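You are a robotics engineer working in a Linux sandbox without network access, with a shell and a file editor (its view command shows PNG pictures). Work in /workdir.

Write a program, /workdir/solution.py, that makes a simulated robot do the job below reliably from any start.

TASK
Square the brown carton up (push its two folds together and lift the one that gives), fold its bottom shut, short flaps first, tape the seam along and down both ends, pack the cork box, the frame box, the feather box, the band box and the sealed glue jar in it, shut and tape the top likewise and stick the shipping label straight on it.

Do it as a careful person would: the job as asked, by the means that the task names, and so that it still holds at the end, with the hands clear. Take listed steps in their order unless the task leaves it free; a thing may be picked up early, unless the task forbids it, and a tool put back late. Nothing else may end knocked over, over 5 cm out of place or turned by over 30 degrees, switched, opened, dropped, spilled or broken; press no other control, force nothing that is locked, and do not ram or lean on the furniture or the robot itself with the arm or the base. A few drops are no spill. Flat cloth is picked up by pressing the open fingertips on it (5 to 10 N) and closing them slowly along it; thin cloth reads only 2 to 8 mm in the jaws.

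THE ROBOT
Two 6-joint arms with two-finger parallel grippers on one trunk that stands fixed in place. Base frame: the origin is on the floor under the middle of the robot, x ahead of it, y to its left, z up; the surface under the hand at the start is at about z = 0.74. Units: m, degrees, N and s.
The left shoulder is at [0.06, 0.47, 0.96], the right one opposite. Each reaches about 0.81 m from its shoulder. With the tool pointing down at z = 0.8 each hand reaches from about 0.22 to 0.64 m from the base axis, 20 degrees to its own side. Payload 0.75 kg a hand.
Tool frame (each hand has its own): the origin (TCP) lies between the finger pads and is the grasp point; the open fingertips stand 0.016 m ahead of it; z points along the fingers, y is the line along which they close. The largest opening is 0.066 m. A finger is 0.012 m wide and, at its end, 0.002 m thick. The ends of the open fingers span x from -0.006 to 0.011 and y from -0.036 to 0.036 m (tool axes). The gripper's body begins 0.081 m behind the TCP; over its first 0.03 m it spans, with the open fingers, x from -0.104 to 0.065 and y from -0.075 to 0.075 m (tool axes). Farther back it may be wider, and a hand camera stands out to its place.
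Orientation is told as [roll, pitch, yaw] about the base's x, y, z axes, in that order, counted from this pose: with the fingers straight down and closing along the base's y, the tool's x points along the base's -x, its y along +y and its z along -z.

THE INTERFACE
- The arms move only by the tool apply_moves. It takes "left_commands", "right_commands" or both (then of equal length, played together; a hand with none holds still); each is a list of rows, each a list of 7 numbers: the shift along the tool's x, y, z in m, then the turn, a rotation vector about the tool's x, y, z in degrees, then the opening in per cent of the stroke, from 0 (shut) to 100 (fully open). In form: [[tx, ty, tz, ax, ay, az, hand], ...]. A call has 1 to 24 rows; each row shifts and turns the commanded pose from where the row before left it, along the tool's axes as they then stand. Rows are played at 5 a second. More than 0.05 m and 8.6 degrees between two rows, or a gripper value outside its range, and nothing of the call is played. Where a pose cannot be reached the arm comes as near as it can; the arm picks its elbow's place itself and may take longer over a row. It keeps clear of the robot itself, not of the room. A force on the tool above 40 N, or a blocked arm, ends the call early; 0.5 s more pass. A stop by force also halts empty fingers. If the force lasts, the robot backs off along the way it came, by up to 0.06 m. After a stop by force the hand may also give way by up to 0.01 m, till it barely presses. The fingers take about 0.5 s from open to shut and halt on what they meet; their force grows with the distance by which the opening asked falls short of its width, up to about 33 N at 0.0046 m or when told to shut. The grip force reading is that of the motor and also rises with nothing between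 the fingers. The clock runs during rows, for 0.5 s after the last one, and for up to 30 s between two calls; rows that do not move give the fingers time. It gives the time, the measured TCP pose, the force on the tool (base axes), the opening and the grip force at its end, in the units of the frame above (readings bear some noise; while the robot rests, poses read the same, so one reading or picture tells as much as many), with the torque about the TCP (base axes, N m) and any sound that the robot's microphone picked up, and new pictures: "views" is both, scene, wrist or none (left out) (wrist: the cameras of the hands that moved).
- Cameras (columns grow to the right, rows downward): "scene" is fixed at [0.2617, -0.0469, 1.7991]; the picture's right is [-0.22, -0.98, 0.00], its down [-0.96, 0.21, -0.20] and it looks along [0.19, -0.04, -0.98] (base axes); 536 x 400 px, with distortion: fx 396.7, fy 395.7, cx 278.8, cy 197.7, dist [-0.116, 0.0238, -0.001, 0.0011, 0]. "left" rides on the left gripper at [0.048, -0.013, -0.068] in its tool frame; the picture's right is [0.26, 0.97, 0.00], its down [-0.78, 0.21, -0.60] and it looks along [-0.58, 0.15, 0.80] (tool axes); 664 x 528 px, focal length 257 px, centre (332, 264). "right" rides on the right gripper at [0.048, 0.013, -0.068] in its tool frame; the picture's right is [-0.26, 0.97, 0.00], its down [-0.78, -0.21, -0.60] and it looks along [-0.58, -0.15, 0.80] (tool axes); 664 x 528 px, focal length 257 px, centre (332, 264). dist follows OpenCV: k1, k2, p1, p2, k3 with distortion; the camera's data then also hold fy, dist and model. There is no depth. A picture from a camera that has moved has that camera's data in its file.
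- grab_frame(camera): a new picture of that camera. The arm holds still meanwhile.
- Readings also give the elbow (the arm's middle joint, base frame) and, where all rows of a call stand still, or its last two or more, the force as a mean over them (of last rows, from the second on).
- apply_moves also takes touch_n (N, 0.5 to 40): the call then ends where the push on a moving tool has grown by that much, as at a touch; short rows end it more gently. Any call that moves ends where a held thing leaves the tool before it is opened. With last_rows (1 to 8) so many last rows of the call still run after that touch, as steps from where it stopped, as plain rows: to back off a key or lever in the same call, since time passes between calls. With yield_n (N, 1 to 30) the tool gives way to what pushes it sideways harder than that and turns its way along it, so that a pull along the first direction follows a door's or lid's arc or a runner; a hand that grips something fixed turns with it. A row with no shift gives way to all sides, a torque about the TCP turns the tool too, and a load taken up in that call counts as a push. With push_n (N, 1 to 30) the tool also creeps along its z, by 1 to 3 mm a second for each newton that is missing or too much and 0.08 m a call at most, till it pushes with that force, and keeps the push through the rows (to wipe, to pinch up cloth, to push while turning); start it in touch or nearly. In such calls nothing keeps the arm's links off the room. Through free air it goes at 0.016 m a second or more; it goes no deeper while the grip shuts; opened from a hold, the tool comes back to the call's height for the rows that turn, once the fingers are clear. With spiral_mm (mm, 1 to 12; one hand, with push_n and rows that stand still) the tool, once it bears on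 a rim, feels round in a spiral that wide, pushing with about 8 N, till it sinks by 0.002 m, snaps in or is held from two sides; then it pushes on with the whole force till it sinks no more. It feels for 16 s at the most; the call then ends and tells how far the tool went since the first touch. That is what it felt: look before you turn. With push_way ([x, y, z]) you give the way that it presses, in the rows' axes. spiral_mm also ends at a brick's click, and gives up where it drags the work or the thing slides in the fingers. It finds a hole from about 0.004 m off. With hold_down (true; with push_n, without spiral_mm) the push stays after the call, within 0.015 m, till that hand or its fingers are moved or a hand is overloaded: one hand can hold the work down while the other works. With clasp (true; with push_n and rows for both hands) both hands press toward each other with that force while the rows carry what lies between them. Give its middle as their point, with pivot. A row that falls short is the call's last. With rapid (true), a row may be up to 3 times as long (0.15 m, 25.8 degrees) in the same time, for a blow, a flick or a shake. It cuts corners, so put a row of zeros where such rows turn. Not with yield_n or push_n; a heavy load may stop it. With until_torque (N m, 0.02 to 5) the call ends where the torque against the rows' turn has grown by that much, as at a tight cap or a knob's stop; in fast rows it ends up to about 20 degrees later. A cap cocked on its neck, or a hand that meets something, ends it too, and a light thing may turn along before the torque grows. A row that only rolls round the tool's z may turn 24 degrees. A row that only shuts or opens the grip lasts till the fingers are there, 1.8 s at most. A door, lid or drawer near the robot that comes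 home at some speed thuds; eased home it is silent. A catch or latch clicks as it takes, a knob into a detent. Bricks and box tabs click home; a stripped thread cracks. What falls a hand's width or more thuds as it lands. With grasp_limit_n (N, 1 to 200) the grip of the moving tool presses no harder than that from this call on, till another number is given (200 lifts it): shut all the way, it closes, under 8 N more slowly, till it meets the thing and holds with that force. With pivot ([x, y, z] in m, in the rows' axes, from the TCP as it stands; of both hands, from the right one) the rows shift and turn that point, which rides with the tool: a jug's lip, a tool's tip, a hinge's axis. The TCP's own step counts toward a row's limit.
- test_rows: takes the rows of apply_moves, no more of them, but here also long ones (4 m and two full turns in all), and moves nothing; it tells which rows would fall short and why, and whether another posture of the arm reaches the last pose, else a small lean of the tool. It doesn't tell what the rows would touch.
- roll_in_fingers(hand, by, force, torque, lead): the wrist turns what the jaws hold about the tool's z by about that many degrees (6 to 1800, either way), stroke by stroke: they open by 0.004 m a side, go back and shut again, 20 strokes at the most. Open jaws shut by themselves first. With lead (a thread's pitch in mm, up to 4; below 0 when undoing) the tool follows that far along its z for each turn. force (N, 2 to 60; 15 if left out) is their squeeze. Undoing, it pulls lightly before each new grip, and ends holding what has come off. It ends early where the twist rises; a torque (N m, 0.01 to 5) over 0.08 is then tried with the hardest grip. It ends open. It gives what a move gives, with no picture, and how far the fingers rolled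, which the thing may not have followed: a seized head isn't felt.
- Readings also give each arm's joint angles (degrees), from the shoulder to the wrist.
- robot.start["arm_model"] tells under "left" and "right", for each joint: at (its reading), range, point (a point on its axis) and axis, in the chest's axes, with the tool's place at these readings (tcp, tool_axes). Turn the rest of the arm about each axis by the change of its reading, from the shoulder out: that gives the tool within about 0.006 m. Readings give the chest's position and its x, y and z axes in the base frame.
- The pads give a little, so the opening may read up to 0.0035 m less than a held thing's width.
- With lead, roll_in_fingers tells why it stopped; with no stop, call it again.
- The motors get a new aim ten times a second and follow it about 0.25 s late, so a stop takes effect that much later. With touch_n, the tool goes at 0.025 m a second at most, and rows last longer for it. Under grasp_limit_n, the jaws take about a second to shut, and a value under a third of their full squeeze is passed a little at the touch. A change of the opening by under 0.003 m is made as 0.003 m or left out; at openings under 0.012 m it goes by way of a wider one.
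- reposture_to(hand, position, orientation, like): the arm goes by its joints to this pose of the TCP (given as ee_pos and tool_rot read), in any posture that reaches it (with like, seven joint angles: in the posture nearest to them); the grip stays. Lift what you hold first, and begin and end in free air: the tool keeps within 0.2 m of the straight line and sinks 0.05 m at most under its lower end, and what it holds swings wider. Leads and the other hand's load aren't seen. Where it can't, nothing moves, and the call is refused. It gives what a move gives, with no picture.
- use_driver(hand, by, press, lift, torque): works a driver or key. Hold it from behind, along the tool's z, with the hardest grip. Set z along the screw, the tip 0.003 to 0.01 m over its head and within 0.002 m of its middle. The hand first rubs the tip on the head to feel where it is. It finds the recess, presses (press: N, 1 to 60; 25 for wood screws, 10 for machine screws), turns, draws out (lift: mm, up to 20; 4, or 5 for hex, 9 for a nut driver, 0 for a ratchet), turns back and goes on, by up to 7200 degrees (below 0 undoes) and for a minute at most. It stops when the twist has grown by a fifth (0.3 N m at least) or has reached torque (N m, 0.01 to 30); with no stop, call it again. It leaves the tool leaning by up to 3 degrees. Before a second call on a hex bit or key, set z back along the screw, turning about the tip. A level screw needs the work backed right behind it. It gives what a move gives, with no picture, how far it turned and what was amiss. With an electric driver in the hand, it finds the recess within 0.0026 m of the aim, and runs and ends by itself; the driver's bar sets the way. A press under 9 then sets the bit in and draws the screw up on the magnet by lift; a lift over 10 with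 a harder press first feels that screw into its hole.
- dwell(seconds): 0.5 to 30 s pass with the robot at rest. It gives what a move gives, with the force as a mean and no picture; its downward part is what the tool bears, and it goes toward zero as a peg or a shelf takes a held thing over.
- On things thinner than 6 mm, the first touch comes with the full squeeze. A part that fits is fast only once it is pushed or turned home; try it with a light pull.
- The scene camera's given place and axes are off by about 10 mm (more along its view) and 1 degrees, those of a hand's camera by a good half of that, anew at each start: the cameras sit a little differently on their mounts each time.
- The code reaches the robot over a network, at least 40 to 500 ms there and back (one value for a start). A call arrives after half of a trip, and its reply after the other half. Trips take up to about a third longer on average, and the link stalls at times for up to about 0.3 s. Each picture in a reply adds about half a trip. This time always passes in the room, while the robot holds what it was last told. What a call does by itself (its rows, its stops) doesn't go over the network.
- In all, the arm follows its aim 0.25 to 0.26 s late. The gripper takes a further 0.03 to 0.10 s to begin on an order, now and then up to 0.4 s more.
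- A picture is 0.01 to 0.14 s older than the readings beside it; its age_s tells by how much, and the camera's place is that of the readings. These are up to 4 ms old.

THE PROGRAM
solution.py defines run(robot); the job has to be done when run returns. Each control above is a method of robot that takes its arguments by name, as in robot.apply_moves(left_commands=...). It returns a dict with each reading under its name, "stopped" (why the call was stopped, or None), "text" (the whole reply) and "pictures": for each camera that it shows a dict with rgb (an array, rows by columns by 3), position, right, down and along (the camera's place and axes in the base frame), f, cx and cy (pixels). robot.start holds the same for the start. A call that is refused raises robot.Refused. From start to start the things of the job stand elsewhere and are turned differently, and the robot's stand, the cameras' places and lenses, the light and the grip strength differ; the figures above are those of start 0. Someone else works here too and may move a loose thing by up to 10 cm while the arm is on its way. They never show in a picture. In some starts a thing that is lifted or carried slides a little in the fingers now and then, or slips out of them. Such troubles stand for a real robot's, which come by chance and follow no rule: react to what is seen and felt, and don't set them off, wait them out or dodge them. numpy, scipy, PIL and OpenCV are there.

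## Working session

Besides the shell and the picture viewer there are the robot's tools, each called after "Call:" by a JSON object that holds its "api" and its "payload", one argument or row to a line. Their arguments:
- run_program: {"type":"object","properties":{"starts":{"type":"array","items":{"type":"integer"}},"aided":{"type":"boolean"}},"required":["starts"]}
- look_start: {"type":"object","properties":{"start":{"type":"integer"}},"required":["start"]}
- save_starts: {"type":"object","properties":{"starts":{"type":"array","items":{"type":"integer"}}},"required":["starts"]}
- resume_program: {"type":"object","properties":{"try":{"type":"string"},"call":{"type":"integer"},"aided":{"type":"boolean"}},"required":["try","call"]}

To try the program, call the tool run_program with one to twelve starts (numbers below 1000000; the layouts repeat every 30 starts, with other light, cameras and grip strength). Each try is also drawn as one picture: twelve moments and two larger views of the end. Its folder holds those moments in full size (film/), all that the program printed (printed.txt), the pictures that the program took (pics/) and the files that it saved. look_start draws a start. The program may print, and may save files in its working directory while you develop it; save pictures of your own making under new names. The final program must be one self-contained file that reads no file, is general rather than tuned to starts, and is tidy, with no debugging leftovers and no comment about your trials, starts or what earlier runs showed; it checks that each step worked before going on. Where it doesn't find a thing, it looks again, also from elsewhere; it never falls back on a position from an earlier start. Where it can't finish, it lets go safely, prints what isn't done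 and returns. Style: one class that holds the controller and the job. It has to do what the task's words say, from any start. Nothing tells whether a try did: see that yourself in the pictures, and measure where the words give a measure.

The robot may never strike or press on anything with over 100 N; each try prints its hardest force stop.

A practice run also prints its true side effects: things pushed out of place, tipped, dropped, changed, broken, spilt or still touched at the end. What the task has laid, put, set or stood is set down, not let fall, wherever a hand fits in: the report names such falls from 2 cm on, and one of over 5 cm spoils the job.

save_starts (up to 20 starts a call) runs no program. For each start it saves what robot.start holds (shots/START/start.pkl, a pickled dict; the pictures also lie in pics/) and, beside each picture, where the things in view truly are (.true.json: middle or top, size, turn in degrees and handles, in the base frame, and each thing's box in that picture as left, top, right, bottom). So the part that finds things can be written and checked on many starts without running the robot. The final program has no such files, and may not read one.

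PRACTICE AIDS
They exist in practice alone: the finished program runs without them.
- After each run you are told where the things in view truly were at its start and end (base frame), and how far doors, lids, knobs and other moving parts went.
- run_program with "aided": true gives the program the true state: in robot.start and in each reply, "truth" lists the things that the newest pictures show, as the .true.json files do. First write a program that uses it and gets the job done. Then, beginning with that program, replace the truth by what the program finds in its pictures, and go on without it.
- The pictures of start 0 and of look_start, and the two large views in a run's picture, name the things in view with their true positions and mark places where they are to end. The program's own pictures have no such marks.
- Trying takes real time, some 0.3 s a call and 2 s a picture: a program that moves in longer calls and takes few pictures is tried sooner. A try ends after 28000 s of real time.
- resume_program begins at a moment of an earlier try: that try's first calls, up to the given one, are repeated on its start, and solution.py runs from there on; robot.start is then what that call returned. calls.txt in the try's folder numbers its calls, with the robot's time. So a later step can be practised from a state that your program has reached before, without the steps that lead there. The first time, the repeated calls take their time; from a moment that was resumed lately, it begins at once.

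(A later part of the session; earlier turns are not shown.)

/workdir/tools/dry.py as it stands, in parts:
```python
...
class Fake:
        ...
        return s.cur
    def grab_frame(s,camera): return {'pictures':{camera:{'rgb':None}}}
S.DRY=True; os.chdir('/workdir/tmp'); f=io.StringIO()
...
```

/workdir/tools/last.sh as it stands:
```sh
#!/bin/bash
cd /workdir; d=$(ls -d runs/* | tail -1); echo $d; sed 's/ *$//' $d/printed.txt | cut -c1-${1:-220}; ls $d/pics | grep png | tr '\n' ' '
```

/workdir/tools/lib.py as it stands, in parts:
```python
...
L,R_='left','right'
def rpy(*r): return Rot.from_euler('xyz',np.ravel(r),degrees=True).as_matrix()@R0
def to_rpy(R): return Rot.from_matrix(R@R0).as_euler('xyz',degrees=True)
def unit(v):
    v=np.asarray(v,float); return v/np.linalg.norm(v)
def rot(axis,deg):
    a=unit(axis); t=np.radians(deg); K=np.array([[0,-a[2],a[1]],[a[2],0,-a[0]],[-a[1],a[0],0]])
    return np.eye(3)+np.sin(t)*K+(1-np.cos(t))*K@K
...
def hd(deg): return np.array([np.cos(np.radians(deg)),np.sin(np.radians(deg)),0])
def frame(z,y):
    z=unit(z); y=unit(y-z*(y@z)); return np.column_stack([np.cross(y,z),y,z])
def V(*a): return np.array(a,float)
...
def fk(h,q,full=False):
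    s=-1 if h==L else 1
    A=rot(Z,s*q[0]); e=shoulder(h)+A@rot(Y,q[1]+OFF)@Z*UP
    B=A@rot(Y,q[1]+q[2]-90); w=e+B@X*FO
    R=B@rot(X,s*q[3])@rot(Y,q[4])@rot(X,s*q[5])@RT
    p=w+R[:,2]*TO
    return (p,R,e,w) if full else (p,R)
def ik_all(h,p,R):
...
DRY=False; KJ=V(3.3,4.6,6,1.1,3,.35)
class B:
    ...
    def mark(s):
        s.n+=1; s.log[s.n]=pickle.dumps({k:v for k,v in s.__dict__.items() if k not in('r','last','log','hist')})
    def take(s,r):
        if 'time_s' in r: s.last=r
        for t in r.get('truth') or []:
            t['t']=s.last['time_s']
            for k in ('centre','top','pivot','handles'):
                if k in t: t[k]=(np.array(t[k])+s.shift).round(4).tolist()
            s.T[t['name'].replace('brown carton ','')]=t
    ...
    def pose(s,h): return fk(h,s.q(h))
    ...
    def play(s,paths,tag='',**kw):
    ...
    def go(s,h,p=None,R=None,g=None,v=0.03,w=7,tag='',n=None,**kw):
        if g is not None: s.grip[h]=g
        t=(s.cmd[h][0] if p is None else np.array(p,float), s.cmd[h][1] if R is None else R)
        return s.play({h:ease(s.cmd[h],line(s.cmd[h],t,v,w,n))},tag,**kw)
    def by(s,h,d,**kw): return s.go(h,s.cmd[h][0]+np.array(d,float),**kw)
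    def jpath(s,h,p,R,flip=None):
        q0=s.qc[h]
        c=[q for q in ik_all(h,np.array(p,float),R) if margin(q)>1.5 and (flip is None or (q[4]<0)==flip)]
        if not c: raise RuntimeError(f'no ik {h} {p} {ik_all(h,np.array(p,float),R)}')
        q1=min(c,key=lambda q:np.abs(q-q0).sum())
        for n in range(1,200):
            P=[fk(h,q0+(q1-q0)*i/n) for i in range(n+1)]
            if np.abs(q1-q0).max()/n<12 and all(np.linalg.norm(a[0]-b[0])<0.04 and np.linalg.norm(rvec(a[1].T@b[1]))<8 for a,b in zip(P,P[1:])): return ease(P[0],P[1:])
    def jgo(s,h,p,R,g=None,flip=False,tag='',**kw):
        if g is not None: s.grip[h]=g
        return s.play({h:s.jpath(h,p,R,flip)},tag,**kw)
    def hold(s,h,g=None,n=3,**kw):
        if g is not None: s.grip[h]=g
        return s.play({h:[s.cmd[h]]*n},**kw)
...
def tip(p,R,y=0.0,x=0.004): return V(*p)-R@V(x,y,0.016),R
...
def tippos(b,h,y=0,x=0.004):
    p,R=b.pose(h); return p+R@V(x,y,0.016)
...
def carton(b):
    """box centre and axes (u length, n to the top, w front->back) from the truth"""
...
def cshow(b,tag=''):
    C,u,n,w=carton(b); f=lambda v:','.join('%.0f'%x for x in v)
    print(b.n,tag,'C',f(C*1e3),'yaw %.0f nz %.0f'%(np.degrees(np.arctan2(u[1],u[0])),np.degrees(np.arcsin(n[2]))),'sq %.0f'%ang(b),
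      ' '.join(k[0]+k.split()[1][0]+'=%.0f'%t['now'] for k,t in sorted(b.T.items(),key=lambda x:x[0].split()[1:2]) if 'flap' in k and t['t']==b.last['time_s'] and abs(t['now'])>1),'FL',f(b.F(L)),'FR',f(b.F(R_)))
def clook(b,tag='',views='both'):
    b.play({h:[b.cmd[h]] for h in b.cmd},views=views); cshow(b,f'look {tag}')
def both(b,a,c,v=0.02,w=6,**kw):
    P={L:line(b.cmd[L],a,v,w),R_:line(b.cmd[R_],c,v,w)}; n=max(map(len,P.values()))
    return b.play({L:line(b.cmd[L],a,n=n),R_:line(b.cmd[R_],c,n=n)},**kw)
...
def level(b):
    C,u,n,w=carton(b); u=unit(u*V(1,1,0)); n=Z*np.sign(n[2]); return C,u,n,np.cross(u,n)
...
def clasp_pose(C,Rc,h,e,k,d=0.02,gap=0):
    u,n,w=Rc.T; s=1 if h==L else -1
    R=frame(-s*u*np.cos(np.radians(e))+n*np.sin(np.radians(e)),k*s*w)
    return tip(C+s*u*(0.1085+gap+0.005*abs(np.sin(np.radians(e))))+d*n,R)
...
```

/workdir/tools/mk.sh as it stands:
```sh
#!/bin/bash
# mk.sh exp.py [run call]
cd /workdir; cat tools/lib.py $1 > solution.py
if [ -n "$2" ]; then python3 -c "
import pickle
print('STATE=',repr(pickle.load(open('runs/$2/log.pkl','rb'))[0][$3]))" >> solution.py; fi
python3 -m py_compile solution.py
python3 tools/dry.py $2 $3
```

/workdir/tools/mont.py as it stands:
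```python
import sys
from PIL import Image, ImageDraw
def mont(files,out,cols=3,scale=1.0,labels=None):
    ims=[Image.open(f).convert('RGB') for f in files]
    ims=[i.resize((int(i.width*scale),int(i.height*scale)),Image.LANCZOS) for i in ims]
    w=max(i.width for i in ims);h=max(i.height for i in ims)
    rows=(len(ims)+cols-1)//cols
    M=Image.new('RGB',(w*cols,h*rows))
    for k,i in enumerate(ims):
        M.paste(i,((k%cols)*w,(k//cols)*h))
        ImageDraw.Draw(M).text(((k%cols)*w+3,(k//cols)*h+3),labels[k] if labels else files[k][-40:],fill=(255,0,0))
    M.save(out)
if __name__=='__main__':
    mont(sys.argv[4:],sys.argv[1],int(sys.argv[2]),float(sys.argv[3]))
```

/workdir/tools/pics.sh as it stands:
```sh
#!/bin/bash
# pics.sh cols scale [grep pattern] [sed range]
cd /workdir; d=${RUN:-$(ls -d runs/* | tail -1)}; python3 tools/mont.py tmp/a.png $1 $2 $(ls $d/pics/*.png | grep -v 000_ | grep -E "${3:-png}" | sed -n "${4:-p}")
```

Call:
{"api": "resume_program", "payload": {
  "try": "061_start0",
  "call": 329,
  "aided": true
}}

```text
start 0: the program ran to its end; ended at 710 s after 9 calls; force stops 0; side effects: none; picture: runs/063_start0/film.png
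truly, at the start (base frame, m): brown carton middle [0.39, -0.174, 0.742], turned -68.0 degrees; cork box middle [0.325, 0.031, 0.753], turned 174.0 degrees; brown carton inside top [0.348, -0.191, 0.818], turned -68.0 degrees; frame box middle [0.448, 0.032, 0.76], turned 171.0 degrees; feather box middle [0.336, 0.216, 0.755], turned 150.0 degrees; band box middle [0.481, 0.24, 0.754], turned 179.0 degrees; sealed glue jar middle [0.467, 0.149, 0.759], turned -27.0 degrees; shipping label middle [0.568, 0.125, 0.815], turned -110.0 degrees; brown carton left bottom flap middle [0.3, -0.178, 0.748], turned to 0.0 degrees (shut 90.0, open 0.0); brown carton left wall middle [0.378, -0.146, 0.748], turned to 2.0 degrees (shut 90.0, open 0.0); brown carton front bottom flap middle [0.307, -0.208, 0.742], turned to 0.0 degrees (shut 90.0, open 0.0); brown carton left top flap middle [0.457, -0.115, 0.748], turned to 0.0 degrees (shut 90.0, open 0.0); brown carton front top flap middle [0.472, -0.141, 0.742], turned to 0.0 degrees (shut 90.0, open 0.0); brown carton back bottom flap middle [0.363, -0.347, 0.751], turned to 0.0 degrees (shut 90.0, open 0.0); brown carton back wall middle [0.446, -0.313, 0.751], turned to 178.0 degrees (shut 90.0, open 0.0); label feeder middle [0.593, 0.116, 0.777], turned -110.0 degrees
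truly, at the end (base frame, m): brown carton middle [0.412, -0.054, 0.866], turned 152.0 degrees; cork box middle [0.315, 0.128, 0.753], turned 159.0 degrees; brown carton inside top [0.376, -0.122, 0.911], turned 152.0 degrees; frame box middle [0.393, 0.291, 0.76], turned 172.0 degrees; feather box middle [0.336, 0.216, 0.755], turned 150.0 degrees; band box middle [0.481, 0.24, 0.754], turned 179.0 degrees; sealed glue jar middle [0.467, 0.149, 0.759], turned -27.0 degrees; shipping label middle [0.568, 0.125, 0.815], turned -110.0 degrees; brown carton right wall middle [0.279, -0.071, 0.866], turned to 87.7 degrees (shut 90.0, open 0.0); brown carton right bottom flap middle [0.312, -0.09, 0.913], turned to 90.7 degrees (shut 90.0, open 0.0); brown carton right top flap middle [0.279, -0.071, 0.782], turned to 0.4 degrees (shut 90.0, open 0.0); brown carton front bottom flap middle [0.394, -0.088, 0.917], turned to 90.4 degrees (shut 90.0, open 0.0); brown carton back bottom flap middle [0.353, -0.153, 0.917], turned to 90.2 degrees (shut 90.0, open 0.0); brown carton back wall middle [0.335, -0.187, 0.866], turned to 92.3 degrees (shut 90.0, open 0.0); brown carton front top flap middle [0.411, -0.055, 0.778], turned to 0.9 degrees (shut 90.0, open 0.0); brown carton left wall middle [0.468, -0.171, 0.866], turned to 87.7 degrees (shut 90.0, open 0.0)
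truly, parts that move: brown carton left bottom flap turns from 90 (shut) to 0 (open) degrees: 0 at the start, 0 to 93.5 on the way, 93.5 at the end; brown carton left wall turns from 90 (shut) to 0 (open) degrees: 2 at the start, 2 to 87.7 on the way, 87.7 at the end; brown carton front bottom flap turns from 90 (shut) to 0 (open) degrees: 0 at the start, 0 to 90.4 on the way, 90.4 at the end; brown carton left top flap turns from 90 (shut) to 0 (open) degrees: 0 at the start, -0.7 to 0 on the way, -0.7 at the end; brown carton front top flap turns from 90 (shut) to 0 (open) degrees: 0 at the start, 0 to 0.9 on the way, 0.9 at the end; brown carton back bottom flap turns from 90 (shut) to 0 (open) degrees: 0 at the start, 0 to 90.2 on the way, 90.2 at the end; brown carton back wall turns from 90 (shut) to 0 (open) degrees: 178 at the start, 92.3 to 178 on the way, 92.3 at the end; brown carton right wall turns from 90 (shut) to 0 (open) degrees: 87.7 at the start, 87.7 to 87.7 on the way, 87.7 at the end
```

```bash
cd /workdir; tools/last.sh 170 | sed 's/sq.*FL/FL/'
```

```text
runs/063_start0
330 fast45 gap 224.8 z 849 845 C 377,-123,870 yaw 152 nz -89 FL -17,4,-3 FR 7,-14,1
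331 0.03 gap 225.2 z 875 879 C 376,-122,868 yaw 152 nz -90 FL -14,10,-5 FR 12,-8,-4
332 0.03 gap 225.2 z 875 879 C 376,-122,868 yaw 152 nz -90 FL -14,10,-5 FR 13,-9,-4
333 0 gap 224.7 z 849 849 C 377,-123,868 yaw 152 nz -90 FL -15,5,3 FR 18,-8,3
ERR RuntimeError('unreachable  right row 6 [ 0.4961 -0.1861  0.8827] [  21.2399   70.2955   16.1101   38.2724  120.4708 -119.0446]') [174, 403, 144, 102]

385_left.png 385_right.png 385_scene.png 
```

```bash
cd /workdir; cat > exp/e43.py <<'EOF'
def main(b):
    b.verbose=False
    C,u,n,w=level(b); H=(L,R_)
    def sh(tag):
        a,c=tippos(b,L),tippos(b,R_); cshow(b,f'{tag} gap {np.linalg.norm(a-c)*1e3:.1f} z {a[2]*1e3:.0f} {c[2]*1e3:.0f}')
    def sq(F): b.force[L]=-F*u; b.force[R_]=F*u; b.play({h:[b.cmd[h]]*5 for h in H})
    def test(tag,v):
        P0=dict(b.cmd); sq(18); sh(tag)
        for z in (.03,.03,0):
            both(b,*[(P0[h][0]+z*Z,P0[h][1]) for h in H],v=v); sh(z)
        sq(0)
    Rc=np.column_stack([u,n,w])
    Q=rot(Z,-24); C=V(.385,-.17,C[2]); u=Q@u; Rc=Q@Rc; b.force[L]=-10*u; b.force[R_]=10*u
    both(b,*[clasp_pose(C,Rc,h,45,k,0) for h,k in zip(H,(-1,1))],v=.005,w=2); sq(0); clook(b)
    b.by(R_,-.015*u); b.by(R_,V(-.02,-.14,.04)); p,R=clasp_pose(C,Rc,R_,45,-1,0,.015); b.jgo(R_,p+V(-.02,-.14,.04),R); b.go(R_,p)
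    for e in (25,10,0):
        both(b,*[clasp_pose(C,Rc,h,e,-1,-.015) for h in H],v=.005,w=2); test(f'e{e}',.004)
    clook(b)
EOF
tools/mk.sh exp/e43.py 061_start0 329
```

```text
(no output)
```

Call:
{"api": "resume_program", "payload": {
  "try": "061_start0",
  "call": 329,
  "aided": true
}}

```text
start 0: the program ran to its end; ended at 748 s after 27 calls; force stops 0; side effects: order carton right is still touched; order carton left is still touched; picture: runs/064_start0/film.png
truly, at the start (base frame, m): brown carton middle [0.39, -0.174, 0.742], turned -68.0 degrees; cork box middle [0.325, 0.031, 0.753], turned 174.0 degrees; brown carton inside top [0.348, -0.191, 0.818], turned -68.0 degrees; frame box middle [0.448, 0.032, 0.76], turned 171.0 degrees; feather box middle [0.336, 0.216, 0.755], turned 150.0 degrees; band box middle [0.481, 0.24, 0.754], turned 179.0 degrees; sealed glue jar middle [0.467, 0.149, 0.759], turned -27.0 degrees; shipping label middle [0.568, 0.125, 0.815], turned -110.0 degrees; brown carton left bottom flap middle [0.3, -0.178, 0.748], turned to 0.0 degrees (shut 90.0, open 0.0); brown carton left wall middle [0.378, -0.146, 0.748], turned to 2.0 degrees (shut 90.0, open 0.0); brown carton front bottom flap middle [0.307, -0.208, 0.742], turned to 0.0 degrees (shut 90.0, open 0.0); brown carton left top flap middle [0.457, -0.115, 0.748], turned to 0.0 degrees (shut 90.0, open 0.0); brown carton front top flap middle [0.472, -0.141, 0.742], turned to 0.0 degrees (shut 90.0, open 0.0); brown carton back bottom flap middle [0.363, -0.347, 0.751], turned to 0.0 degrees (shut 90.0, open 0.0); brown carton back wall middle [0.446, -0.313, 0.751], turned to 178.0 degrees (shut 90.0, open 0.0); label feeder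 middle [0.593, 0.116, 0.777], turned -110.0 degrees
truly, at the end (base frame, m): brown carton middle [0.487, -0.088, 0.866], turned 128.0 degrees; cork box middle [0.315, 0.128, 0.753], turned 159.0 degrees; brown carton inside top [0.427, -0.136, 0.911], turned 128.0 degrees; frame box middle [0.393, 0.291, 0.76], turned 172.0 degrees; feather box middle [0.336, 0.216, 0.755], turned 150.0 degrees; band box middle [0.481, 0.24, 0.754], turned 179.0 degrees; sealed glue jar middle [0.467, 0.149, 0.759], turned -27.0 degrees; shipping label middle [0.568, 0.125, 0.815], turned -110.0 degrees; brown carton right wall middle [0.359, -0.05, 0.866], turned to 87.7 degrees (shut 90.0, open 0.0); brown carton left wall middle [0.492, -0.217, 0.866], turned to 87.7 degrees (shut 90.0, open 0.0); brown carton right bottom flap middle [0.382, -0.081, 0.913], turned to 90.2 degrees (shut 90.0, open 0.0); brown carton left bottom flap middle [0.469, -0.186, 0.911], turned to 93.1 degrees (shut 90.0, open 0.0); brown carton left top flap middle [0.492, -0.218, 0.782], turned to -0.6 degrees (shut 90.0, open 0.0); brown carton right top flap middle [0.359, -0.05, 0.782], turned to 0.4 degrees (shut 90.0, open 0.0); brown carton back wall middle [0.363, -0.179, 0.866], turned to 92.3 degrees (shut 90.0, open 0.0); brown carton back bottom flap middle [0.393, -0.155, 0.917], turned to 90.1 degrees (shut 90.0, open 0.0)
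truly, parts that move: brown carton left bottom flap turns from 90 (shut) to 0 (open) degrees: 0 at the start, 0 to 93.5 on the way, 93.1 at the end; brown carton left wall turns from 90 (shut) to 0 (open) degrees: 2 at the start, 2 to 87.7 on the way, 87.7 at the end; brown carton front bottom flap turns from 90 (shut) to 0 (open) degrees: 0 at the start, 0 to 90.4 on the way, 90.3 at the end; brown carton left top flap turns from 90 (shut) to 0 (open) degrees: 0 at the start, -0.7 to 0 on the way, -0.6 at the end; brown carton front top flap turns from 90 (shut) to 0 (open) degrees: 0 at the start, 0 to 0 on the way, 0 at the end; brown carton back bottom flap turns from 90 (shut) to 0 (open) degrees: 0 at the start, 0 to 90.2 on the way, 90.1 at the end; brown carton back wall turns from 90 (shut) to 0 (open) degrees: 178 at the start, 92.3 to 178 on the way, 92.3 at the end; brown carton right wall turns from 90 (shut) to 0 (open) degrees: 87.7 at the start, 87.7 to 87.7 on the way, 87.7 at the end
```

```bash
cd /workdir; tools/last.sh 170 | sed 's/sq.*FL/FL/'
```

```text
runs/064_start0
332 look  C 427,-137,868 yaw 130 nz -90 FL 2,-4,-0 FR 4,1,-2
339 e25 gap 219.9 z 882 881 C 427,-136,868 yaw 129 nz -90 FL -13,14,-2 FR 15,-14,2
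340 0.03 gap 219.1 z 910 910 C 428,-136,869 yaw 129 nz -90 FL -10,14,-5 FR 9,-13,-4
341 0.03 gap 219.0 z 910 911 C 428,-136,869 yaw 129 nz -90 FL -11,15,-5 FR 10,-13,-5
342 0 gap 219.5 z 887 881 C 428,-139,869 yaw 129 nz -90 FL -9,10,3 FR 11,-13,2
345 e10 gap 217.2 z 883 881 C 430,-137,869 yaw 128 nz -90 FL -14,18,-2 FR 16,-16,1
346 0.03 gap 216.4 z 906 909 C 431,-137,894 yaw 127 nz -89 FL -9,8,-7 FR 18,-14,-4
347 0.03 gap 216.5 z 906 910 C 431,-137,894 yaw 127 nz -89 FL -9,9,-6 FR 18,-14,-4
348 0 gap 216.8 z 884 882 C 432,-136,869 yaw 128 nz -90 FL -15,22,5 FR 3,-17,3
351 e0 gap 215.4 z 883 882 C 430,-137,869 yaw 129 nz -90 FL -12,17,-2 FR 9,-17,1
352 0.03 gap 215.3 z 909 910 C 432,-136,896 yaw 128 nz -89 FL -8,7,-6 FR 19,-14,-5
353 0.03 gap 215.3 z 909 910 C 432,-136,896 yaw 128 nz -89 FL -9,6,-6 FR 15,-14,-5
354 0 gap 215.7 z 882 881 C 432,-136,869 yaw 127 nz -90 FL -13,20,4 FR 2,-15,3
356 look  C 430,-136,868 yaw 129 nz -90 FL -1,0,2 FR -1,-1,-0

385_left.png 385_right.png 385_scene.png 388_left.png 388_right.png 388_scene.png 413_left.png 413_right.png 413_scene.png 
```

```bash
cd /workdir; cat exp/e21.py exp/e22.py exp/e39.py exp/e18.py exp/e16.py exp/e11.py
```

```text
def main(b):
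    b.verbose=False
    C,u,n,w=carton(b)
    b.by(R_,0.08*Z+0.05*u); b.jgo(R_,V(0.33,-0.3,1.08),rpy(0,0,30))
    b.by(L,0.02*Z-0.02*X); b.by(L,V(-0.02,0.05,0.08)); b.by(L,V(0,0.08,0.1)); b.jgo(L,V(0.3,0.25,1.05),rpy(0,0,-60)); clook(b)
    C,u,n,w=carton(b); M=np.column_stack([u,n,w])
    G=C+0.0767*w-0.11*n; R=frame(rot(Z,35)@n,-Z)
    b.jgo(R_,G-0.05*R[:,2]+0.12*Z,R,g=50); b.go(R_,G-0.05*R[:,2]); b.go(R_,G,v=0.01); b.hold(R_,0,2); clook(b)
    at=lambda C1,M1:(C1+M1@M.T@(G-C),M1@M.T@R)
    b.go(R_,*at(V(0.45,-0.15,C[2]+0.01),M),v=0.01); clook(b)
    M1=np.column_stack([-X,-Z,-Y])
    b.go(R_,*at(V(0.42,-0.12,0.92),M1),v=0.01,w=4); clook(b)
    b.go(R_,*at(V(0.42,-0.12,0.866),M1),v=0.01,w=4); clook(b)
    b.hold(R_,60,2); b.by(R_,0.08*Z); clook(b)
def main(b):
    b.verbose=False
    C,u,n,w=level(b); a=ang(b); G=C+0.075*(u*np.cos(np.radians(a))+w*np.sin(np.radians(a)))+0.11*Z; R=frame(down(X,70),-w); 
    b.jgo(R_,G+0.05*Z,R,g=60); b.go(R_,G,v=0.015); b.hold(R_,0,2); b.by(R_,0.015*Z)
    Q=rot(Z,85); b.go(R_,V(0.39,-0.09,C[2]+0.015)+Q@(G-C),Q@rot(w,-20)@R if 0 else Q@R,w=4); b.by(R_,-0.017*Z); b.hold(R_,60,2); b.by(R_,V(0,-0.03,0.06)); b.jgo(R_,V(0.3,-0.35,1.08),rpy(0,0,60)); clook(b,views='scene')
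    def at(a,dz=0,e=(35,70)):
        d=u*np.cos(np.radians(a))+w*np.sin(np.radians(a)); o=0.075*d+0.00175*w-0.08*u; m=V(C[0],C[1],0.742+0.238+dz)
        return (m+o,frame(down(u,e[0]),w)),(m-o,frame(down(-u,e[1]),-w))
    def sweep(A):
        P=[at(a) for a in A]; b.play({L:[p[0] for p in P],R_:[p[1] for p in P]}); b.joints()
    for top in (120,140,155):
        C,u,n,w=level(b); a=ang(b)
        if DRY: u,w,C=Q@u,Q@w,V(0.39,-0.09,0)
        if a>87: break
        l,r=at(a,0.05); b.jgo(R_,*r,g=60); b.jgo(L,*l,g=60); both(b,*at(a),v=0.015); b.grip={L:0,R_:0}; clook(b)
        sweep(np.arange(a,top+1,4)); clook(b,views='scene'); sweep(np.arange(top,88,-4)); b.grip={L:80,R_:80}; clook(b,views='scene'); both(b,*at(90,0.05)); clook(b,views='scene')
        for i in range(2): b.hold(R_,n=24); b.joints()
def main(b):
    b.verbose=False
    b.jgo(L,V(0.3,0.25,1.05),rpy(0,0,-60))
    C,u,n,w=level(b); G=C+0.0767*w+0.11*Z; R=frame(down(-u,65),-w)
    b.jgo(R_,G+0.05*Z,R,g=60); b.go(R_,G,v=0.015); b.hold(R_,0,2); b.by(R_,0.015*Z)
    Q=rot(Z,-210-np.degrees(np.arctan2(u[1],u[0]))); C1=V(0.39,-0.08,C[2]); b.go(R_,C1+0.015*Z+Q@(G-C),Q@R,w=4); b.by(R_,-0.017*Z); b.hold(R_,60,2); b.by(R_,0.05*Z); b.by(R_,-0.1*Y); clook(b,views='scene')
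    C,u,n,w=level(b)
    if DRY: C,u=C1,hd(150)
    long_flaps(b,C,u)
    b.jgo(R_,V(0.35,-0.55,1.05),rpy(0,0,0)); clook(b); gun_pick(b)
def main(b):
    b.verbose=False
    c,u,n=flat(b); H=c+0.105*u+0.0035*Z-0.09*n
    def at(a,r=0.15,back=0):
        d=u*np.cos(np.radians(a))+Z*np.sin(np.radians(a)); o=np.cross(n,d)
        return tip(H+r*d+(0.005+back)*o,frame(down(-u,max(35,72-a*0.8)),-n),x=0)
    p,R=at(4,0.165); print(chk(b,R_,p,R,0)[0]); b.jgo(R_,p+0.05*Z,R,g=0); b.go(R_,p,v=0.01)
    for a in (3,5,8,15,25,40,50,60,70,80,90,100,110,120):
        b.go(R_,*at(a,0.137),v=0.008)
        print(b.n,a,'FL',b.F(L).round(),'FR %.0f %.0f'%(b.F(R_)@u,b.F(R_)[2]),end=''); b.joints()
        if a==15 and ang(b)<5 and b.last['truth']: look(b); return
        if a in(60,90,110,120):
            b.go(R_,*at(a-20,0.137,0.03),v=0.01); look(b)
def main(b):
    b.verbose=False
    c,u,n=flat(b)
    Rr=frame(down(-u,80),-n); m=c+0.075*u
    b.jgo(R_,*tip(m+0.05*Z,Rr),g=100); b.go(R_,*tip(m+0.004*Z,Rr),v=0.01); print(b.F(R_)); p0=tippos(b,R_)
    b.by(R_,V(0.04,-0.05,0),v=0.008); print(b.F(R_),tippos(b,R_)-p0,flat(b)[0]-c); b.by(R_,V(-0.03,-0.1,0.12)); b.joints()
    c,u,n=flat(b)
    P=c+0.01*u-0.1225*n
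    Rl=rot(n,-20)@frame(down(n,50),Z)
    print(chk(b,L,*tip(P+0.004*Z,Rl),0)[0])
    b.by(L,0.08*Z)
    b.jgo(L,*tip(P-0.015*n+0.1*Z,Rl),g=0,flip=None); b.go(L,*tip(P-0.012*n+0.008*Z,Rl),v=0.01)
    b.by(L,0.017*n,v=0.004); print(tippos(b,L)-P)
    b.by(L,-0.02*Z,v=0.004); look(b); print(tippos(b,L)-P,b.F(L))
    c,u,n=flat(b); H=c+0.105*u+0.0035*Z-0.01*n
    def at(a,r=0.15,back=0):
        d=u*np.cos(np.radians(a))+Z*np.sin(np.radians(a)); o=np.cross(n,d)
        return tip(H+r*d+(0.005+back)*o,frame(down(-u,max(35,85-a*0.8)),-n),x=0)
    p,R=at(2,0.162); b.jgo(R_,p+0.05*Z,R,g=100); b.go(R_,p,v=0.01)
    for a in (2,4,8,15,25,40,50,60,70,80,90,100,110,120):
        b.go(R_,*at(a,0.143),v=0.008)
        print(b.n,a,'FL',b.F(L).round(),'FR %.0f %.0f'%(b.F(R_)@u,b.F(R_)[2]),'ang',ang(b),b.T['inside']['top'],b.T['inside']['yaw'])
        if a==15 and ang(b)<5 and b.last['truth']: look(b); return
        if a in(60,90,110,120):
            b.go(R_,*at(a-20,0.143,0.03),v=0.01); look(b)
def main(b):
    b.verbose=False
    move_good(b,L,'cork box',(0.32,0.125),-15); move_good(b,L,'frame box',(0.40,0.29)); b.joints()
    c,u,n=flat(b); fl=c-0.105*u; fr=c+0.256*u; m=(fl+fr)/2
    Rl=frame(down(u,60),n); Rr=frame(down(-u,88),n)
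    b.jgo(L,*tip(fl-0.01*u+0.04*Z,Rl),g=100); b.go(L,*tip(fl-0.008*u+0.006*Z,Rl,x=0.0),v=0.01)
    b.jgo(R_,*tip(fr+0.015*u+0.08*Z,Rr),g=100); b.go(R_,*tip(fr+0.008*u+0.005*Z,Rr,x=0.009),v=0.01)
    b.verbose=True
    b.play({L:line(b.cmd[L],(b.cmd[L][0]+0.013*u,Rl),n=3),R_:line(b.cmd[R_],(b.cmd[R_][0]-0.017*u,Rr),n=3)})
    c0=dict(b.cmd); m1=V(0.39,-0.18,m[2]); N=20
    b.play({h:[(m+(m1-m)*k/N+rot(Z,-42*k/N)@(c0[h][0]-m),rot(Z,-42*k/N)@c0[h][1]) for k in range(1,N+1)] for h in c0}); look(b)
    u=rot(Z,-42)@u
    b.play({L:line(b.cmd[L],(b.cmd[L][0]-0.015*u,b.cmd[L][1]),n=3),R_:line(b.cmd[R_],(b.cmd[R_][0]+0.02*u,b.cmd[R_][1]),n=3)})
    b.by(L,0.06*Z); b.by(R_,0.1*Z); look(b)
```

```bash
cd /workdir; cat > exp/e44.py <<'EOF'
def main(b):
    b.verbose=False
    C,u,n,w=level(b); H=(L,R_); m=np.cross(Z,u); S={L:1,R_:-1}
    def at(h,C,Q,gap=0): return tip(C+Q@(S[h]*(0.1085+gap)*u+0.038*m+0.012*Z),Q@frame(-S[h]*u,S[h]*unit(Z-m)*k))
    k=1
    if at(L,C,np.eye(3))[1][2,0]>0: k=-1
    I=np.eye(3)
    def sq(F): b.force[L]=-F*u; b.force[R_]=F*u; b.play({h:[b.cmd[h]]*5 for h in H})
    both(b,*[(b.cmd[h][0]+S[h]*.012*u,b.cmd[h][1]) for h in H]); b.grip={L:80,R_:80}; both(b,*[at(h,C,I,.012) for h in H]); both(b,*[at(h,C,I) for h in H],v=.003); sq(18); clook(b)
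    ax=np.cross(m,Z); P=[]
    for a in np.r_[0,0,0,np.arange(0,91,3),90,90,90]:
        Q=rot(ax,a); low=max(-(Q@(x*m+z*Z))[2] for x in (-.0785,.0785) for z in (-.126,.0523)); P.append((V(C[0],C[1],.742+low+min(.015,.005*len(P),.005*(36-len(P))))+V(.02,0,0)*a/90,Q))
    for i in range(0,len(P),10): b.play({h:[at(h,c,Q) for c,Q in P[i:i+10]] for h in H},views='scene'); cshow(b)
    sq(0); both(b,*[at(h,*P[-1],.02) for h in H],v=.006); both(b,*[(b.cmd[h][0]+.13*Z,b.cmd[h][1]) for h in H]); clook(b)
    b.jgo(L,V(0.3,0.25,1.05),rpy(0,0,-60)); b.jgo(R_,V(0.33,-0.35,1.08),rpy(0,0,30))
    C,u,n,w=carton(b)
    if DRY: C,Q=P[-1]; n=Q@n; w=Q@w
    M=np.column_stack([u,n,w]); G=C+0.0767*Z+0.11*n; R=frame(rot(Z,20)@-n,-Z)
    b.jgo(R_,G-0.04*R[:,2]+0.1*Z,R,g=50); b.go(R_,G-0.04*R[:,2]); b.go(R_,G,v=0.01); b.hold(R_,0,2); clook(b)
    at=lambda C1,M1:(C1+M1@M.T@(G-C),M1@M.T@R)
    b.go(R_,*at(C+0.02*Z,M),v=0.01); cshow(b)
    M1=np.column_stack([hd(140),Z,np.cross(hd(140),Z)])
    b.go(R_,*at(V(0.38,-0.15,0.85),M1),v=0.01,w=4); clook(b)
    b.go(R_,*at(V(0.38,-0.15,0.794),M1),v=0.01,w=4); cshow(b)
    b.hold(R_,60,2); b.by(R_,0.08*Z); clook(b)
EOF
tools/mk.sh exp/e44.py 064_start0 356
```

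```text
DRY ERR RuntimeError('unreachable  left row 0 [ 0.3527 -0.0477  0.9384] [  65.0455   33.7371  108.7731 -163.0467   53.7321  175.7777]') [174, 402, 102]
```

```bash
cd /workdir; sed -i 's/b.grip={L:80,R_:80}; both/b.grip={L:80,R_:80}; b.by(L,.03*u+.2*Z); b.jgo(L,b.cmd[L][0],frame(down(-u,30),b.cmd[L][1][:,1])); b.jgo(L,b.cmd[L][0],at(L,C,I)[1],flip=True); b.go(L,*at(L,C,I,.02)); both/' exp/e44.py; tools/mk.sh exp/e44.py 064_start0 356
```

```text
DRY ERR RuntimeError('unreachable  right row 5 [ 0.5199 -0.2355  0.9233] [  7.6366  69.6247  36.9003  80.3334 119.5083 -88.0763]') [174, 402, 102]
```

```bash
cd /workdir; sed -i 's/    ax=np.cross(m,Z); P=\[\]/    C=V(.385,-.16,C[2]); both(b,*[at(h,C,I) for h in H],v=.006); ax=np.cross(m,Z); P=[]/' exp/e44.py; tools/mk.sh exp/e44.py 064_start0 356
```

```text
DRY ERR RuntimeError('unreachable  right row 0 [ 0.4707 -0.2617  0.8831] [   5.5677   60.8841   63.8282   69.7164  116.5844 -174.552 ]') [174, 399, 309, 102]
```

```bash
cd /workdir; sed -i 's/S\[h\]\*unit(Z-m)\*k/S[h]*unit(Z*(1 if h==L else .4)-m)*k/' exp/e44.py; tools/mk.sh exp/e44.py 064_start0 356
```

```text
DRY ERR clearance 366 (np.float64(-0.014), 'base', 'left')
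DRY ERR clearance 367 (np.float64(-0.014), 'base', 'left')
DRY ERR RuntimeError('unreachable  right row 5 [ 0.4949 -0.2476  0.865 ] [  6.7553  69.072   50.1694  73.1518 117.3717 -55.1736]') [174, 402, 102]
```

```bash
cd /workdir; python3 - <<'EOF'
s=open('exp/e44.py').read()
s=s.replace("Z*(1 if h==L else .4)-m","Z*.3-m").replace("0.012*Z)","0.025*Z)")
s=s.replace("C=V(.385,-.16,C[2]); both(b,*[at(h,C,I) for h in H],v=.006); ax","C=V(.42,-.13,C[2]); Q=rot(Z,-22); b.force={h:Q@b.force[h] for h in H}; both(b,*[at(h,C,Q) for h in H],v=.006,w=2); u=Q@u; m=Q@m; w=Q@w; ax")
s=s.replace("V(.02,0,0)*a/90","V(.04,0,0)*a/90")
open('exp/e44.py','w').write(s)
EOF
tools/mk.sh exp/e44.py 064_start0 356
```

```text
DRY ERR RuntimeError('unreachable  right row 10 [ 0.3619 -0.117   0.93  ] [  50.1939    4.7554  125.0291 -225.9734   -2.3585  135.9097]') [174, 412, 144, 102]
```

```bash
cd /workdir; python3 - <<'EOF'
s=open('exp/e44.py').read()
s=s.replace("rot(Z,20)@-n","rot(Z,0)@-n")
s=s.replace("    M1=np.col","    b.go(R_,*at(V(0.42,-0.15,0.87),np.column_stack([u,Z,np.cross(u,Z)])),v=0.01,w=4); cshow(b)\n    M1=np.col")
open('exp/e44.py','w').write(s)
EOF
tools/mk.sh exp/e44.py 064_start0 356
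```

```text
(no output)
```

Call:
{"api": "resume_program", "payload": {
  "try": "064_start0",
  "call": 356,
  "aided": true
}}

```text
start 0: the program ran to its end; ended at 788 s after 19 calls; force stops 0; side effects: none; picture: runs/065_start0/film.png
truly, at the start (base frame, m): brown carton middle [0.39, -0.174, 0.742], turned -68.0 degrees; cork box middle [0.325, 0.031, 0.753], turned 174.0 degrees; brown carton inside top [0.348, -0.191, 0.818], turned -68.0 degrees; frame box middle [0.448, 0.032, 0.76], turned 171.0 degrees; feather box middle [0.336, 0.216, 0.755], turned 150.0 degrees; band box middle [0.481, 0.24, 0.754], turned 179.0 degrees; sealed glue jar middle [0.467, 0.149, 0.759], turned -27.0 degrees; shipping label middle [0.568, 0.125, 0.815], turned -110.0 degrees; brown carton left bottom flap middle [0.3, -0.178, 0.748], turned to 0.0 degrees (shut 90.0, open 0.0); brown carton left wall middle [0.378, -0.146, 0.748], turned to 2.0 degrees (shut 90.0, open 0.0); brown carton front bottom flap middle [0.307, -0.208, 0.742], turned to 0.0 degrees (shut 90.0, open 0.0); brown carton left top flap middle [0.457, -0.115, 0.748], turned to 0.0 degrees (shut 90.0, open 0.0); brown carton front top flap middle [0.472, -0.141, 0.742], turned to 0.0 degrees (shut 90.0, open 0.0); brown carton back bottom flap middle [0.363, -0.347, 0.751], turned to 0.0 degrees (shut 90.0, open 0.0); brown carton back wall middle [0.446, -0.313, 0.751], turned to 178.0 degrees (shut 90.0, open 0.0); label feeder middle [0.593, 0.116, 0.777], turned -110.0 degrees
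truly, at the end (base frame, m): brown carton middle [0.46, -0.13, 0.742], turned 106.0 degrees; cork box middle [0.315, 0.128, 0.753], turned 159.0 degrees; frame box middle [0.393, 0.291, 0.76], turned 172.0 degrees; feather box middle [0.336, 0.216, 0.755], turned 150.0 degrees; band box middle [0.481, 0.24, 0.754], turned 179.0 degrees; sealed glue jar middle [0.467, 0.149, 0.759], turned -27.0 degrees; shipping label middle [0.568, 0.125, 0.815], turned -110.0 degrees; brown carton left wall middle [0.489, -0.229, 0.819], turned to 87.7 degrees (shut 90.0, open 0.0); brown carton back wall middle [0.458, -0.124, 0.895], turned to 92.3 degrees (shut 90.0, open 0.0); brown carton left bottom flap middle [0.522, -0.18, 0.817], turned to 92.2 degrees (shut 90.0, open 0.0); brown carton back bottom flap middle [0.507, -0.11, 0.857], turned to 90.1 degrees (shut 90.0, open 0.0); brown carton left top flap middle [0.408, -0.254, 0.819], turned to -0.6 degrees (shut 90.0, open 0.0); brown carton back top flap middle [0.373, -0.149, 0.895], turned to 1.2 degrees (shut 90.0, open 0.0); brown carton right wall middle [0.429, -0.024, 0.819], turned to 87.7 degrees (shut 90.0, open 0.0); brown carton right bottom flap middle [0.485, -0.048, 0.82], turned to 89.9 degrees (shut 90.0, open 0.0); label feeder middle [0.593, 0.116, 0.777], turned -110.0 degrees
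truly, parts that move: brown carton left bottom flap turns from 90 (shut) to 0 (open) degrees: 0 at the start, 0 to 93.5 on the way, 92.2 at the end; brown carton left wall turns from 90 (shut) to 0 (open) degrees: 2 at the start, 2 to 87.7 on the way, 87.7 at the end; brown carton front bottom flap turns from 90 (shut) to 0 (open) degrees: 0 at the start, 0 to 90.4 on the way, 90.2 at the end; brown carton left top flap turns from 90 (shut) to 0 (open) degrees: 0 at the start, -0.7 to 0 on the way, -0.6 at the end; brown carton front top flap turns from 90 (shut) to 0 (open) degrees: 0 at the start, 0 to 0 on the way, 0 at the end; brown carton back bottom flap turns from 90 (shut) to 0 (open) degrees: 0 at the start, 0 to 90.2 on the way, 90.1 at the end; brown carton back wall turns from 90 (shut) to 0 (open) degrees: 178 at the start, 92.3 to 178 on the way, 92.3 at the end; brown carton right wall turns from 90 (shut) to 0 (open) degrees: 87.7 at the start, 87.7 to 87.7 on the way, 87.7 at the end
```

```bash
cd /workdir; tools/last.sh 170 ; tools/pics.sh 4 0.6 scene
```

```text
runs/065_start0
365 look  C 430,-139,868 yaw 130 nz -90 sq 88 lb=93 fb=90 bb=90 rb=90 FL -15,21,-1 FR 19,-15,0
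367  C 422,-133,900 yaw 108 nz -72 sq 88 lb=93 fb=90 bb=90 rb=90 FL -8,17,-5 FR 6,-16,-5
368  C 438,-131,902 yaw 108 nz -42 sq 88 lb=93 bb=90 rb=90 FL -11,21,3 FR 0,-17,1
369  C 456,-130,863 yaw 107 nz -11 sq 88 lb=92 fb=90 bb=90 rb=90 FL -10,20,3 FR -3,-17,3
370  C 463,-129,825 yaw 107 nz 1 sq 88 lb=92 fb=90 bb=90 rb=90 FL -11,21,3 FR -5,-18,7
374 look  C 464,-129,821 yaw 106 nz 0 sq 88 lb=92 bb=90 rb=90 bt=1 FL 0,-1,-4 FR 1,0,-4
NOTE 375 ["left hand out of reach, approached as far as the arm can: row 8 (row 8: the arm can't take that pose from this posture; short by 0.006 m and 3.0 degrees)"]
ERR RuntimeError('short') [174, 404, 156, 129]

414_left.png 414_right.png 414_scene.png 423_left.png 423_right.png 423_scene.png 425_scene.png 426_scene.png 427_scene.png 428_scene.png 432_left.png 432_right.png 432_scene.png 
```

```bash
cd /workdir; python3 - <<'EOF'
s=open('tools/lib.py').read()
s=s.replace("""        if g is not None: s.grip[h]=g
        return s.play({h:s.jpath(h,p,R,flip)},tag,**kw)""","""        if g is not None: s.grip[h]=g
        if flip is not None and (s.qc[h][4]<0)!=flip:
            q=ik_all(h,p,R)[int(flip)]; s.raw[h]=pr,Rr=fk(h,q-s.off[h]); s.qc[h]=q; s.cmd[h]=(p,R)
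            s.take(s.r.reposture_to(hand=h,position=list(map(float,pr)),orientation=list(map(float,to_rpy(Rr))),like=list(map(float,np.insert(q-s.off[h],2,0))))); s.mark()
        return s.play({h:s.jpath(h,p,R,flip)},tag,**kw)""")
open('tools/lib.py','w').write(s)
s=open('tools/dry.py').read()
s=s.replace("    def grab_frame","""    def reposture_to(s,hand,position,orientation,like):
        s.cur=dict(s.cur); s.cur[hand+'_joint angles']=like; s.pose[hand]=np.array(position),S.rpy(orientation); return s.cur
    def grab_frame""")
open('tools/dry.py','w').write(s)
s=open('exp/e44.py').read()
i=s.index("    b.jgo(L,V(0.3,0.25"); s="def main(b):\n    b.verbose=False\n"+s[i:]
s=s.replace("    if DRY: C,Q=P[-1]; n=Q@n; w=Q@w\n","")
open('exp/e45.py','w').write(s)
EOF
tools/mk.sh exp/e45.py 065_start0 374
```

```text
(no output)
```

Call:
{"api": "resume_program", "payload": {
  "try": "065_start0",
  "call": 374,
  "aided": true
}}

```text
start 0: the program ran to its end; ended at 818 s after 14 calls; force stops 1, the hardest at 46 N; side effects: order carton back top is still touched; picture: runs/066_start0/film.png
truly, at the start (base frame, m): brown carton middle [0.39, -0.174, 0.742], turned -68.0 degrees; cork box middle [0.325, 0.031, 0.753], turned 174.0 degrees; brown carton inside top [0.348, -0.191, 0.818], turned -68.0 degrees; frame box middle [0.448, 0.032, 0.76], turned 171.0 degrees; feather box middle [0.336, 0.216, 0.755], turned 150.0 degrees; band box middle [0.481, 0.24, 0.754], turned 179.0 degrees; sealed glue jar middle [0.467, 0.149, 0.759], turned -27.0 degrees; shipping label middle [0.568, 0.125, 0.815], turned -110.0 degrees; brown carton left bottom flap middle [0.3, -0.178, 0.748], turned to 0.0 degrees (shut 90.0, open 0.0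); brown carton left wall middle [0.378, -0.146, 0.748], turned to 2.0 degrees (shut 90.0, open 0.0); brown carton front bottom flap middle [0.307, -0.208, 0.742], turned to 0.0 degrees (shut 90.0, open 0.0); brown carton left top flap middle [0.457, -0.115, 0.748], turned to 0.0 degrees (shut 90.0, open 0.0); brown carton front top flap middle [0.472, -0.141, 0.742], turned to 0.0 degrees (shut 90.0, open 0.0); brown carton back bottom flap middle [0.363, -0.347, 0.751], turned to 0.0 degrees (shut 90.0, open 0.0); brown carton back wall middle [0.446, -0.313, 0.751], turned to 178.0 degrees (shut 90.0, open 0.0); label feeder middle [0.593, 0.116, 0.777], turned -110.0 degrees
truly, at the end (base frame, m): brown carton middle [0.463, -0.051, 0.743], turned 141.0 degrees; cork box middle [0.315, 0.128, 0.753], turned 159.0 degrees; brown carton inside top [0.492, -0.015, 0.819], turned 141.0 degrees; frame box middle [0.393, 0.291, 0.76], turned 172.0 degrees; feather box middle [0.336, 0.216, 0.755], turned 150.0 degrees; band box middle [0.481, 0.24, 0.754], turned 179.0 degrees; sealed glue jar middle [0.467, 0.149, 0.759], turned -27.0 degrees; shipping label middle [0.568, 0.125, 0.815], turned -110.0 degrees; brown carton back top flap middle [0.426, -0.087, 0.935], turned to -83.1 degrees (shut 90.0, open 0.0); brown carton back wall middle [0.46, -0.045, 0.896], turned to 92.4 degrees (shut 90.0, open 0.0); brown carton back bottom flap middle [0.492, -0.006, 0.857], turned to 90.0 degrees (shut 90.0, open 0.0); brown carton left top flap middle [0.491, -0.181, 0.822], turned to -0.6 degrees (shut 90.0, open 0.0); brown carton right top flap middle [0.325, -0.047, 0.821], turned to 0.4 degrees (shut 90.0, open 0.0); brown carton left wall middle [0.545, -0.115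, 0.82], turned to 87.6 degrees (shut 90.0, open 0.0); brown carton right wall middle [0.379, 0.02, 0.82], turned to 87.6 degrees (shut 90.0, open 0.0); brown carton right bottom flap middle [0.438, 0.032, 0.82], turned to 89.9 degrees (shut 90.0, open 0.0)
truly, parts that move: brown carton left bottom flap turns from 90 (shut) to 0 (open) degrees: 0 at the start, 0 to 93.1 on the way, 91.4 at the end; brown carton left wall turns from 90 (shut) to 0 (open) degrees: 2 at the start, 2 to 87.7 on the way, 87.6 at the end; brown carton front bottom flap turns from 90 (shut) to 0 (open) degrees: 0 at the start, 0 to 90.3 on the way, 90.2 at the end; brown carton left top flap turns from 90 (shut) to 0 (open) degrees: 0 at the start, -0.6 to 0 on the way, -0.6 at the end; brown carton front top flap turns from 90 (shut) to 0 (open) degrees: 0 at the start, 0 to 0 on the way, 0 at the end; brown carton back bottom flap turns from 90 (shut) to 0 (open) degrees: 0 at the start, 0 to 90.1 on the way, 90 at the end; brown carton back wall turns from 90 (shut) to 0 (open) degrees: 178 at the start, 92.3 to 178 on the way, 92.4 at the end; brown carton right wall turns from 90 (shut) to 0 (open) degrees: 87.7 at the start, 87.6 to 87.7 on the way, 87.6 at the end
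```

```bash
cd /workdir; tools/last.sh 170 ; tools/pics.sh 4 0.6 scene
```

```text
runs/066_start0
382 look  C 464,-129,821 yaw 107 nz -0 sq 88 lb=92 bb=90 bt=5 FL -1,-0,-4 FR -3,-2,6
383  C 463,-136,828 yaw 106 nz 2 sq 88 lb=92 bb=90 FL -0,-0,-4 FR 1,4,-9
385  C 505,-121,835 yaw 107 nz 31 sq 88 lb=91 bb=90 rb=90 bt=-50 FL 0,-1,-3 FR -9,-6,4
387 look  C 465,-52,822 yaw 140 nz 0 sq 88 fb=90 bb=90 rb=90 bt=-84 FL 0,-1,-3 FR 10,8,4
NOTE 388 ['stops so far: 1, the hardest at 46 N', 'stopped in row 6 (right hand): the force on the tool passed its limit at 46 N (the readings are from after the stop); t
ERR RuntimeError('STOP stopped in row 6 (right hand): the force on the tool passed its limit at 46 N (the readings are from after the stop); the commanded pose is now the

434_left.png 434_right.png 434_scene.png 442_left.png 442_right.png 442_scene.png 447_left.png 447_right.png 447_scene.png 
```

```bash
cd /workdir; sed 's/ *$//' runs/031_start0/printed.txt | cut -c1-150; sed 's/ *$//' runs/035_start0/printed.txt | cut -c1-120 | head -20; sed 's/ *$//' runs/057_start0/printed.txt | cut -c1-130; tools/pics.sh 3 0.7 "442|447"
```

```text
99 look  C 528,-83,819 yaw -130 nz 0 sq 80 rb=2 FL -0,0,-4 FR -5,-4,-4
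104 look  C 527,-83,821 yaw -130 nz -0 sq 80 rb=2 FL -0,0,-5 FR -4,-7,3
106 look  C 452,-148,830 yaw -130 nz -1 sq 77 rb=2 FL 0,0,-5 FR 2,6,-6
109 look  C 430,-130,916 yaw -179 nz -86 sq 71 bb=-3 rb=1 FL -1,0,-6 FR -1,2,-4
111 look  C 432,-127,869 yaw -179 nz -89 sq 71 rb=1 FL 0,-0,-5 FR -1,1,7
114 look  C 432,-127,868 yaw -179 nz -90 sq 71 rb=1 FL -0,-1,-4 FR -0,-0,-4

168 look  C 392,-88,868 yaw -86 nz -90 sq 89 lb=63 fb=-2 rb=119 ft=1 FL 6,-7,-0 FR -4,-7,1
169 g70 46.8 C 387,-90,869 yaw -84 nz -90 sq 87 lb=63 fb=-2 rb=124 ft=1 FL 6,-6,-0 FR 2,4,-1
170 g50 33.5 C 383,-91,868 yaw -82 nz -90 sq 86 lb=63 fb=-2 rb=135 ft=1 FL 5,-6,0 FR 5,8,1
NOTE 171 ['stopped in row 3 (right hand): the held thing left the tool; the commanded pose is now the measured one']
ERR RuntimeError('STOP stopped in row 3 (right hand): the held thing left the tool; the commanded pose is now the measur

209 look  C 394,-82,868 yaw 151 nz -90 sq 87 lb=94 fb=-1 rb=91 FL 5,-5,2 FR 4,6,2
pick left 1 16 False
pick right 1 33 False
215 15 C 401,-81,869 yaw 154 nz -90 sq 87 lb=94 bb=13 rb=91 ft=2 FL 2,3,3 FR -4,-9,3
216 40 C 403,-79,868 yaw 154 nz -90 sq 87 lb=94 bb=37 rb=91 FL 1,2,4 FR -6,-8,5
217 65 C 403,-79,868 yaw 154 nz -90 sq 87 lb=94 bb=62 rb=91 FL 2,2,4 FR -2,-6,6
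218 90 C 403,-79,868 yaw 154 nz -90 sq 87 lb=94 bb=86 rb=90 FL 3,0,4 FR 1,1,10
220 look  C 403,-80,868 yaw 154 nz -90 sq 88 lb=94 bb=90 rb=90 bt=1 FL 3,-1,3 FR 3,-1,17
224 15 C 403,-80,868 yaw 154 nz -90 sq 87 lb=94 fb=11 bb=90 rb=90 bt=1 FL -5,15,-2 FR 2,-4,16
225 40 C 403,-80,868 yaw 154 nz -90 sq 87 lb=94 fb=35 bb=90 rb=90 bt=1 FL -4,16,0 FR 2,-3,16
226 65 C 403,-80,868 yaw 154 nz -90 sq 87 lb=94 fb=58 bb=90 rb=90 bt=1 FL 2,-1,8 FR 2,-0,17
227 90 C 403,-80,868 yaw 154 nz -90 sq 87 lb=94 fb=78 bb=90 rb=90 bt=1 FL 1,-5,8 FR 4,0,17
229 look  C 403,-80,868 yaw 154 nz -90 sq 88 lb=94 fb=90 bb=90 rb=91 bt=1 FL 4,-10,17 FR 4,2,14
233 look  C 404,-78,868 yaw 154 nz -90 sq 88 lb=94 fb=90 bb=90 rb=91 FL 3,-6,22 FR 4,5,-0
235 look  C 404,-78,868 yaw 154 nz -90 sq 88 lb=94 fb=90 bb=90 rb=91 FL 3,-6,21 FR -5,2,-4
243  cmd 629,-538,1021 meas-cmd -3,-6,-1 true-meas -1,1,1 slip -0,-0,1 dq -1,-0,1,-0,-1,-0 F 1,-1,-9 M [-0.21, 0.06, -0.13] g 21.8
```

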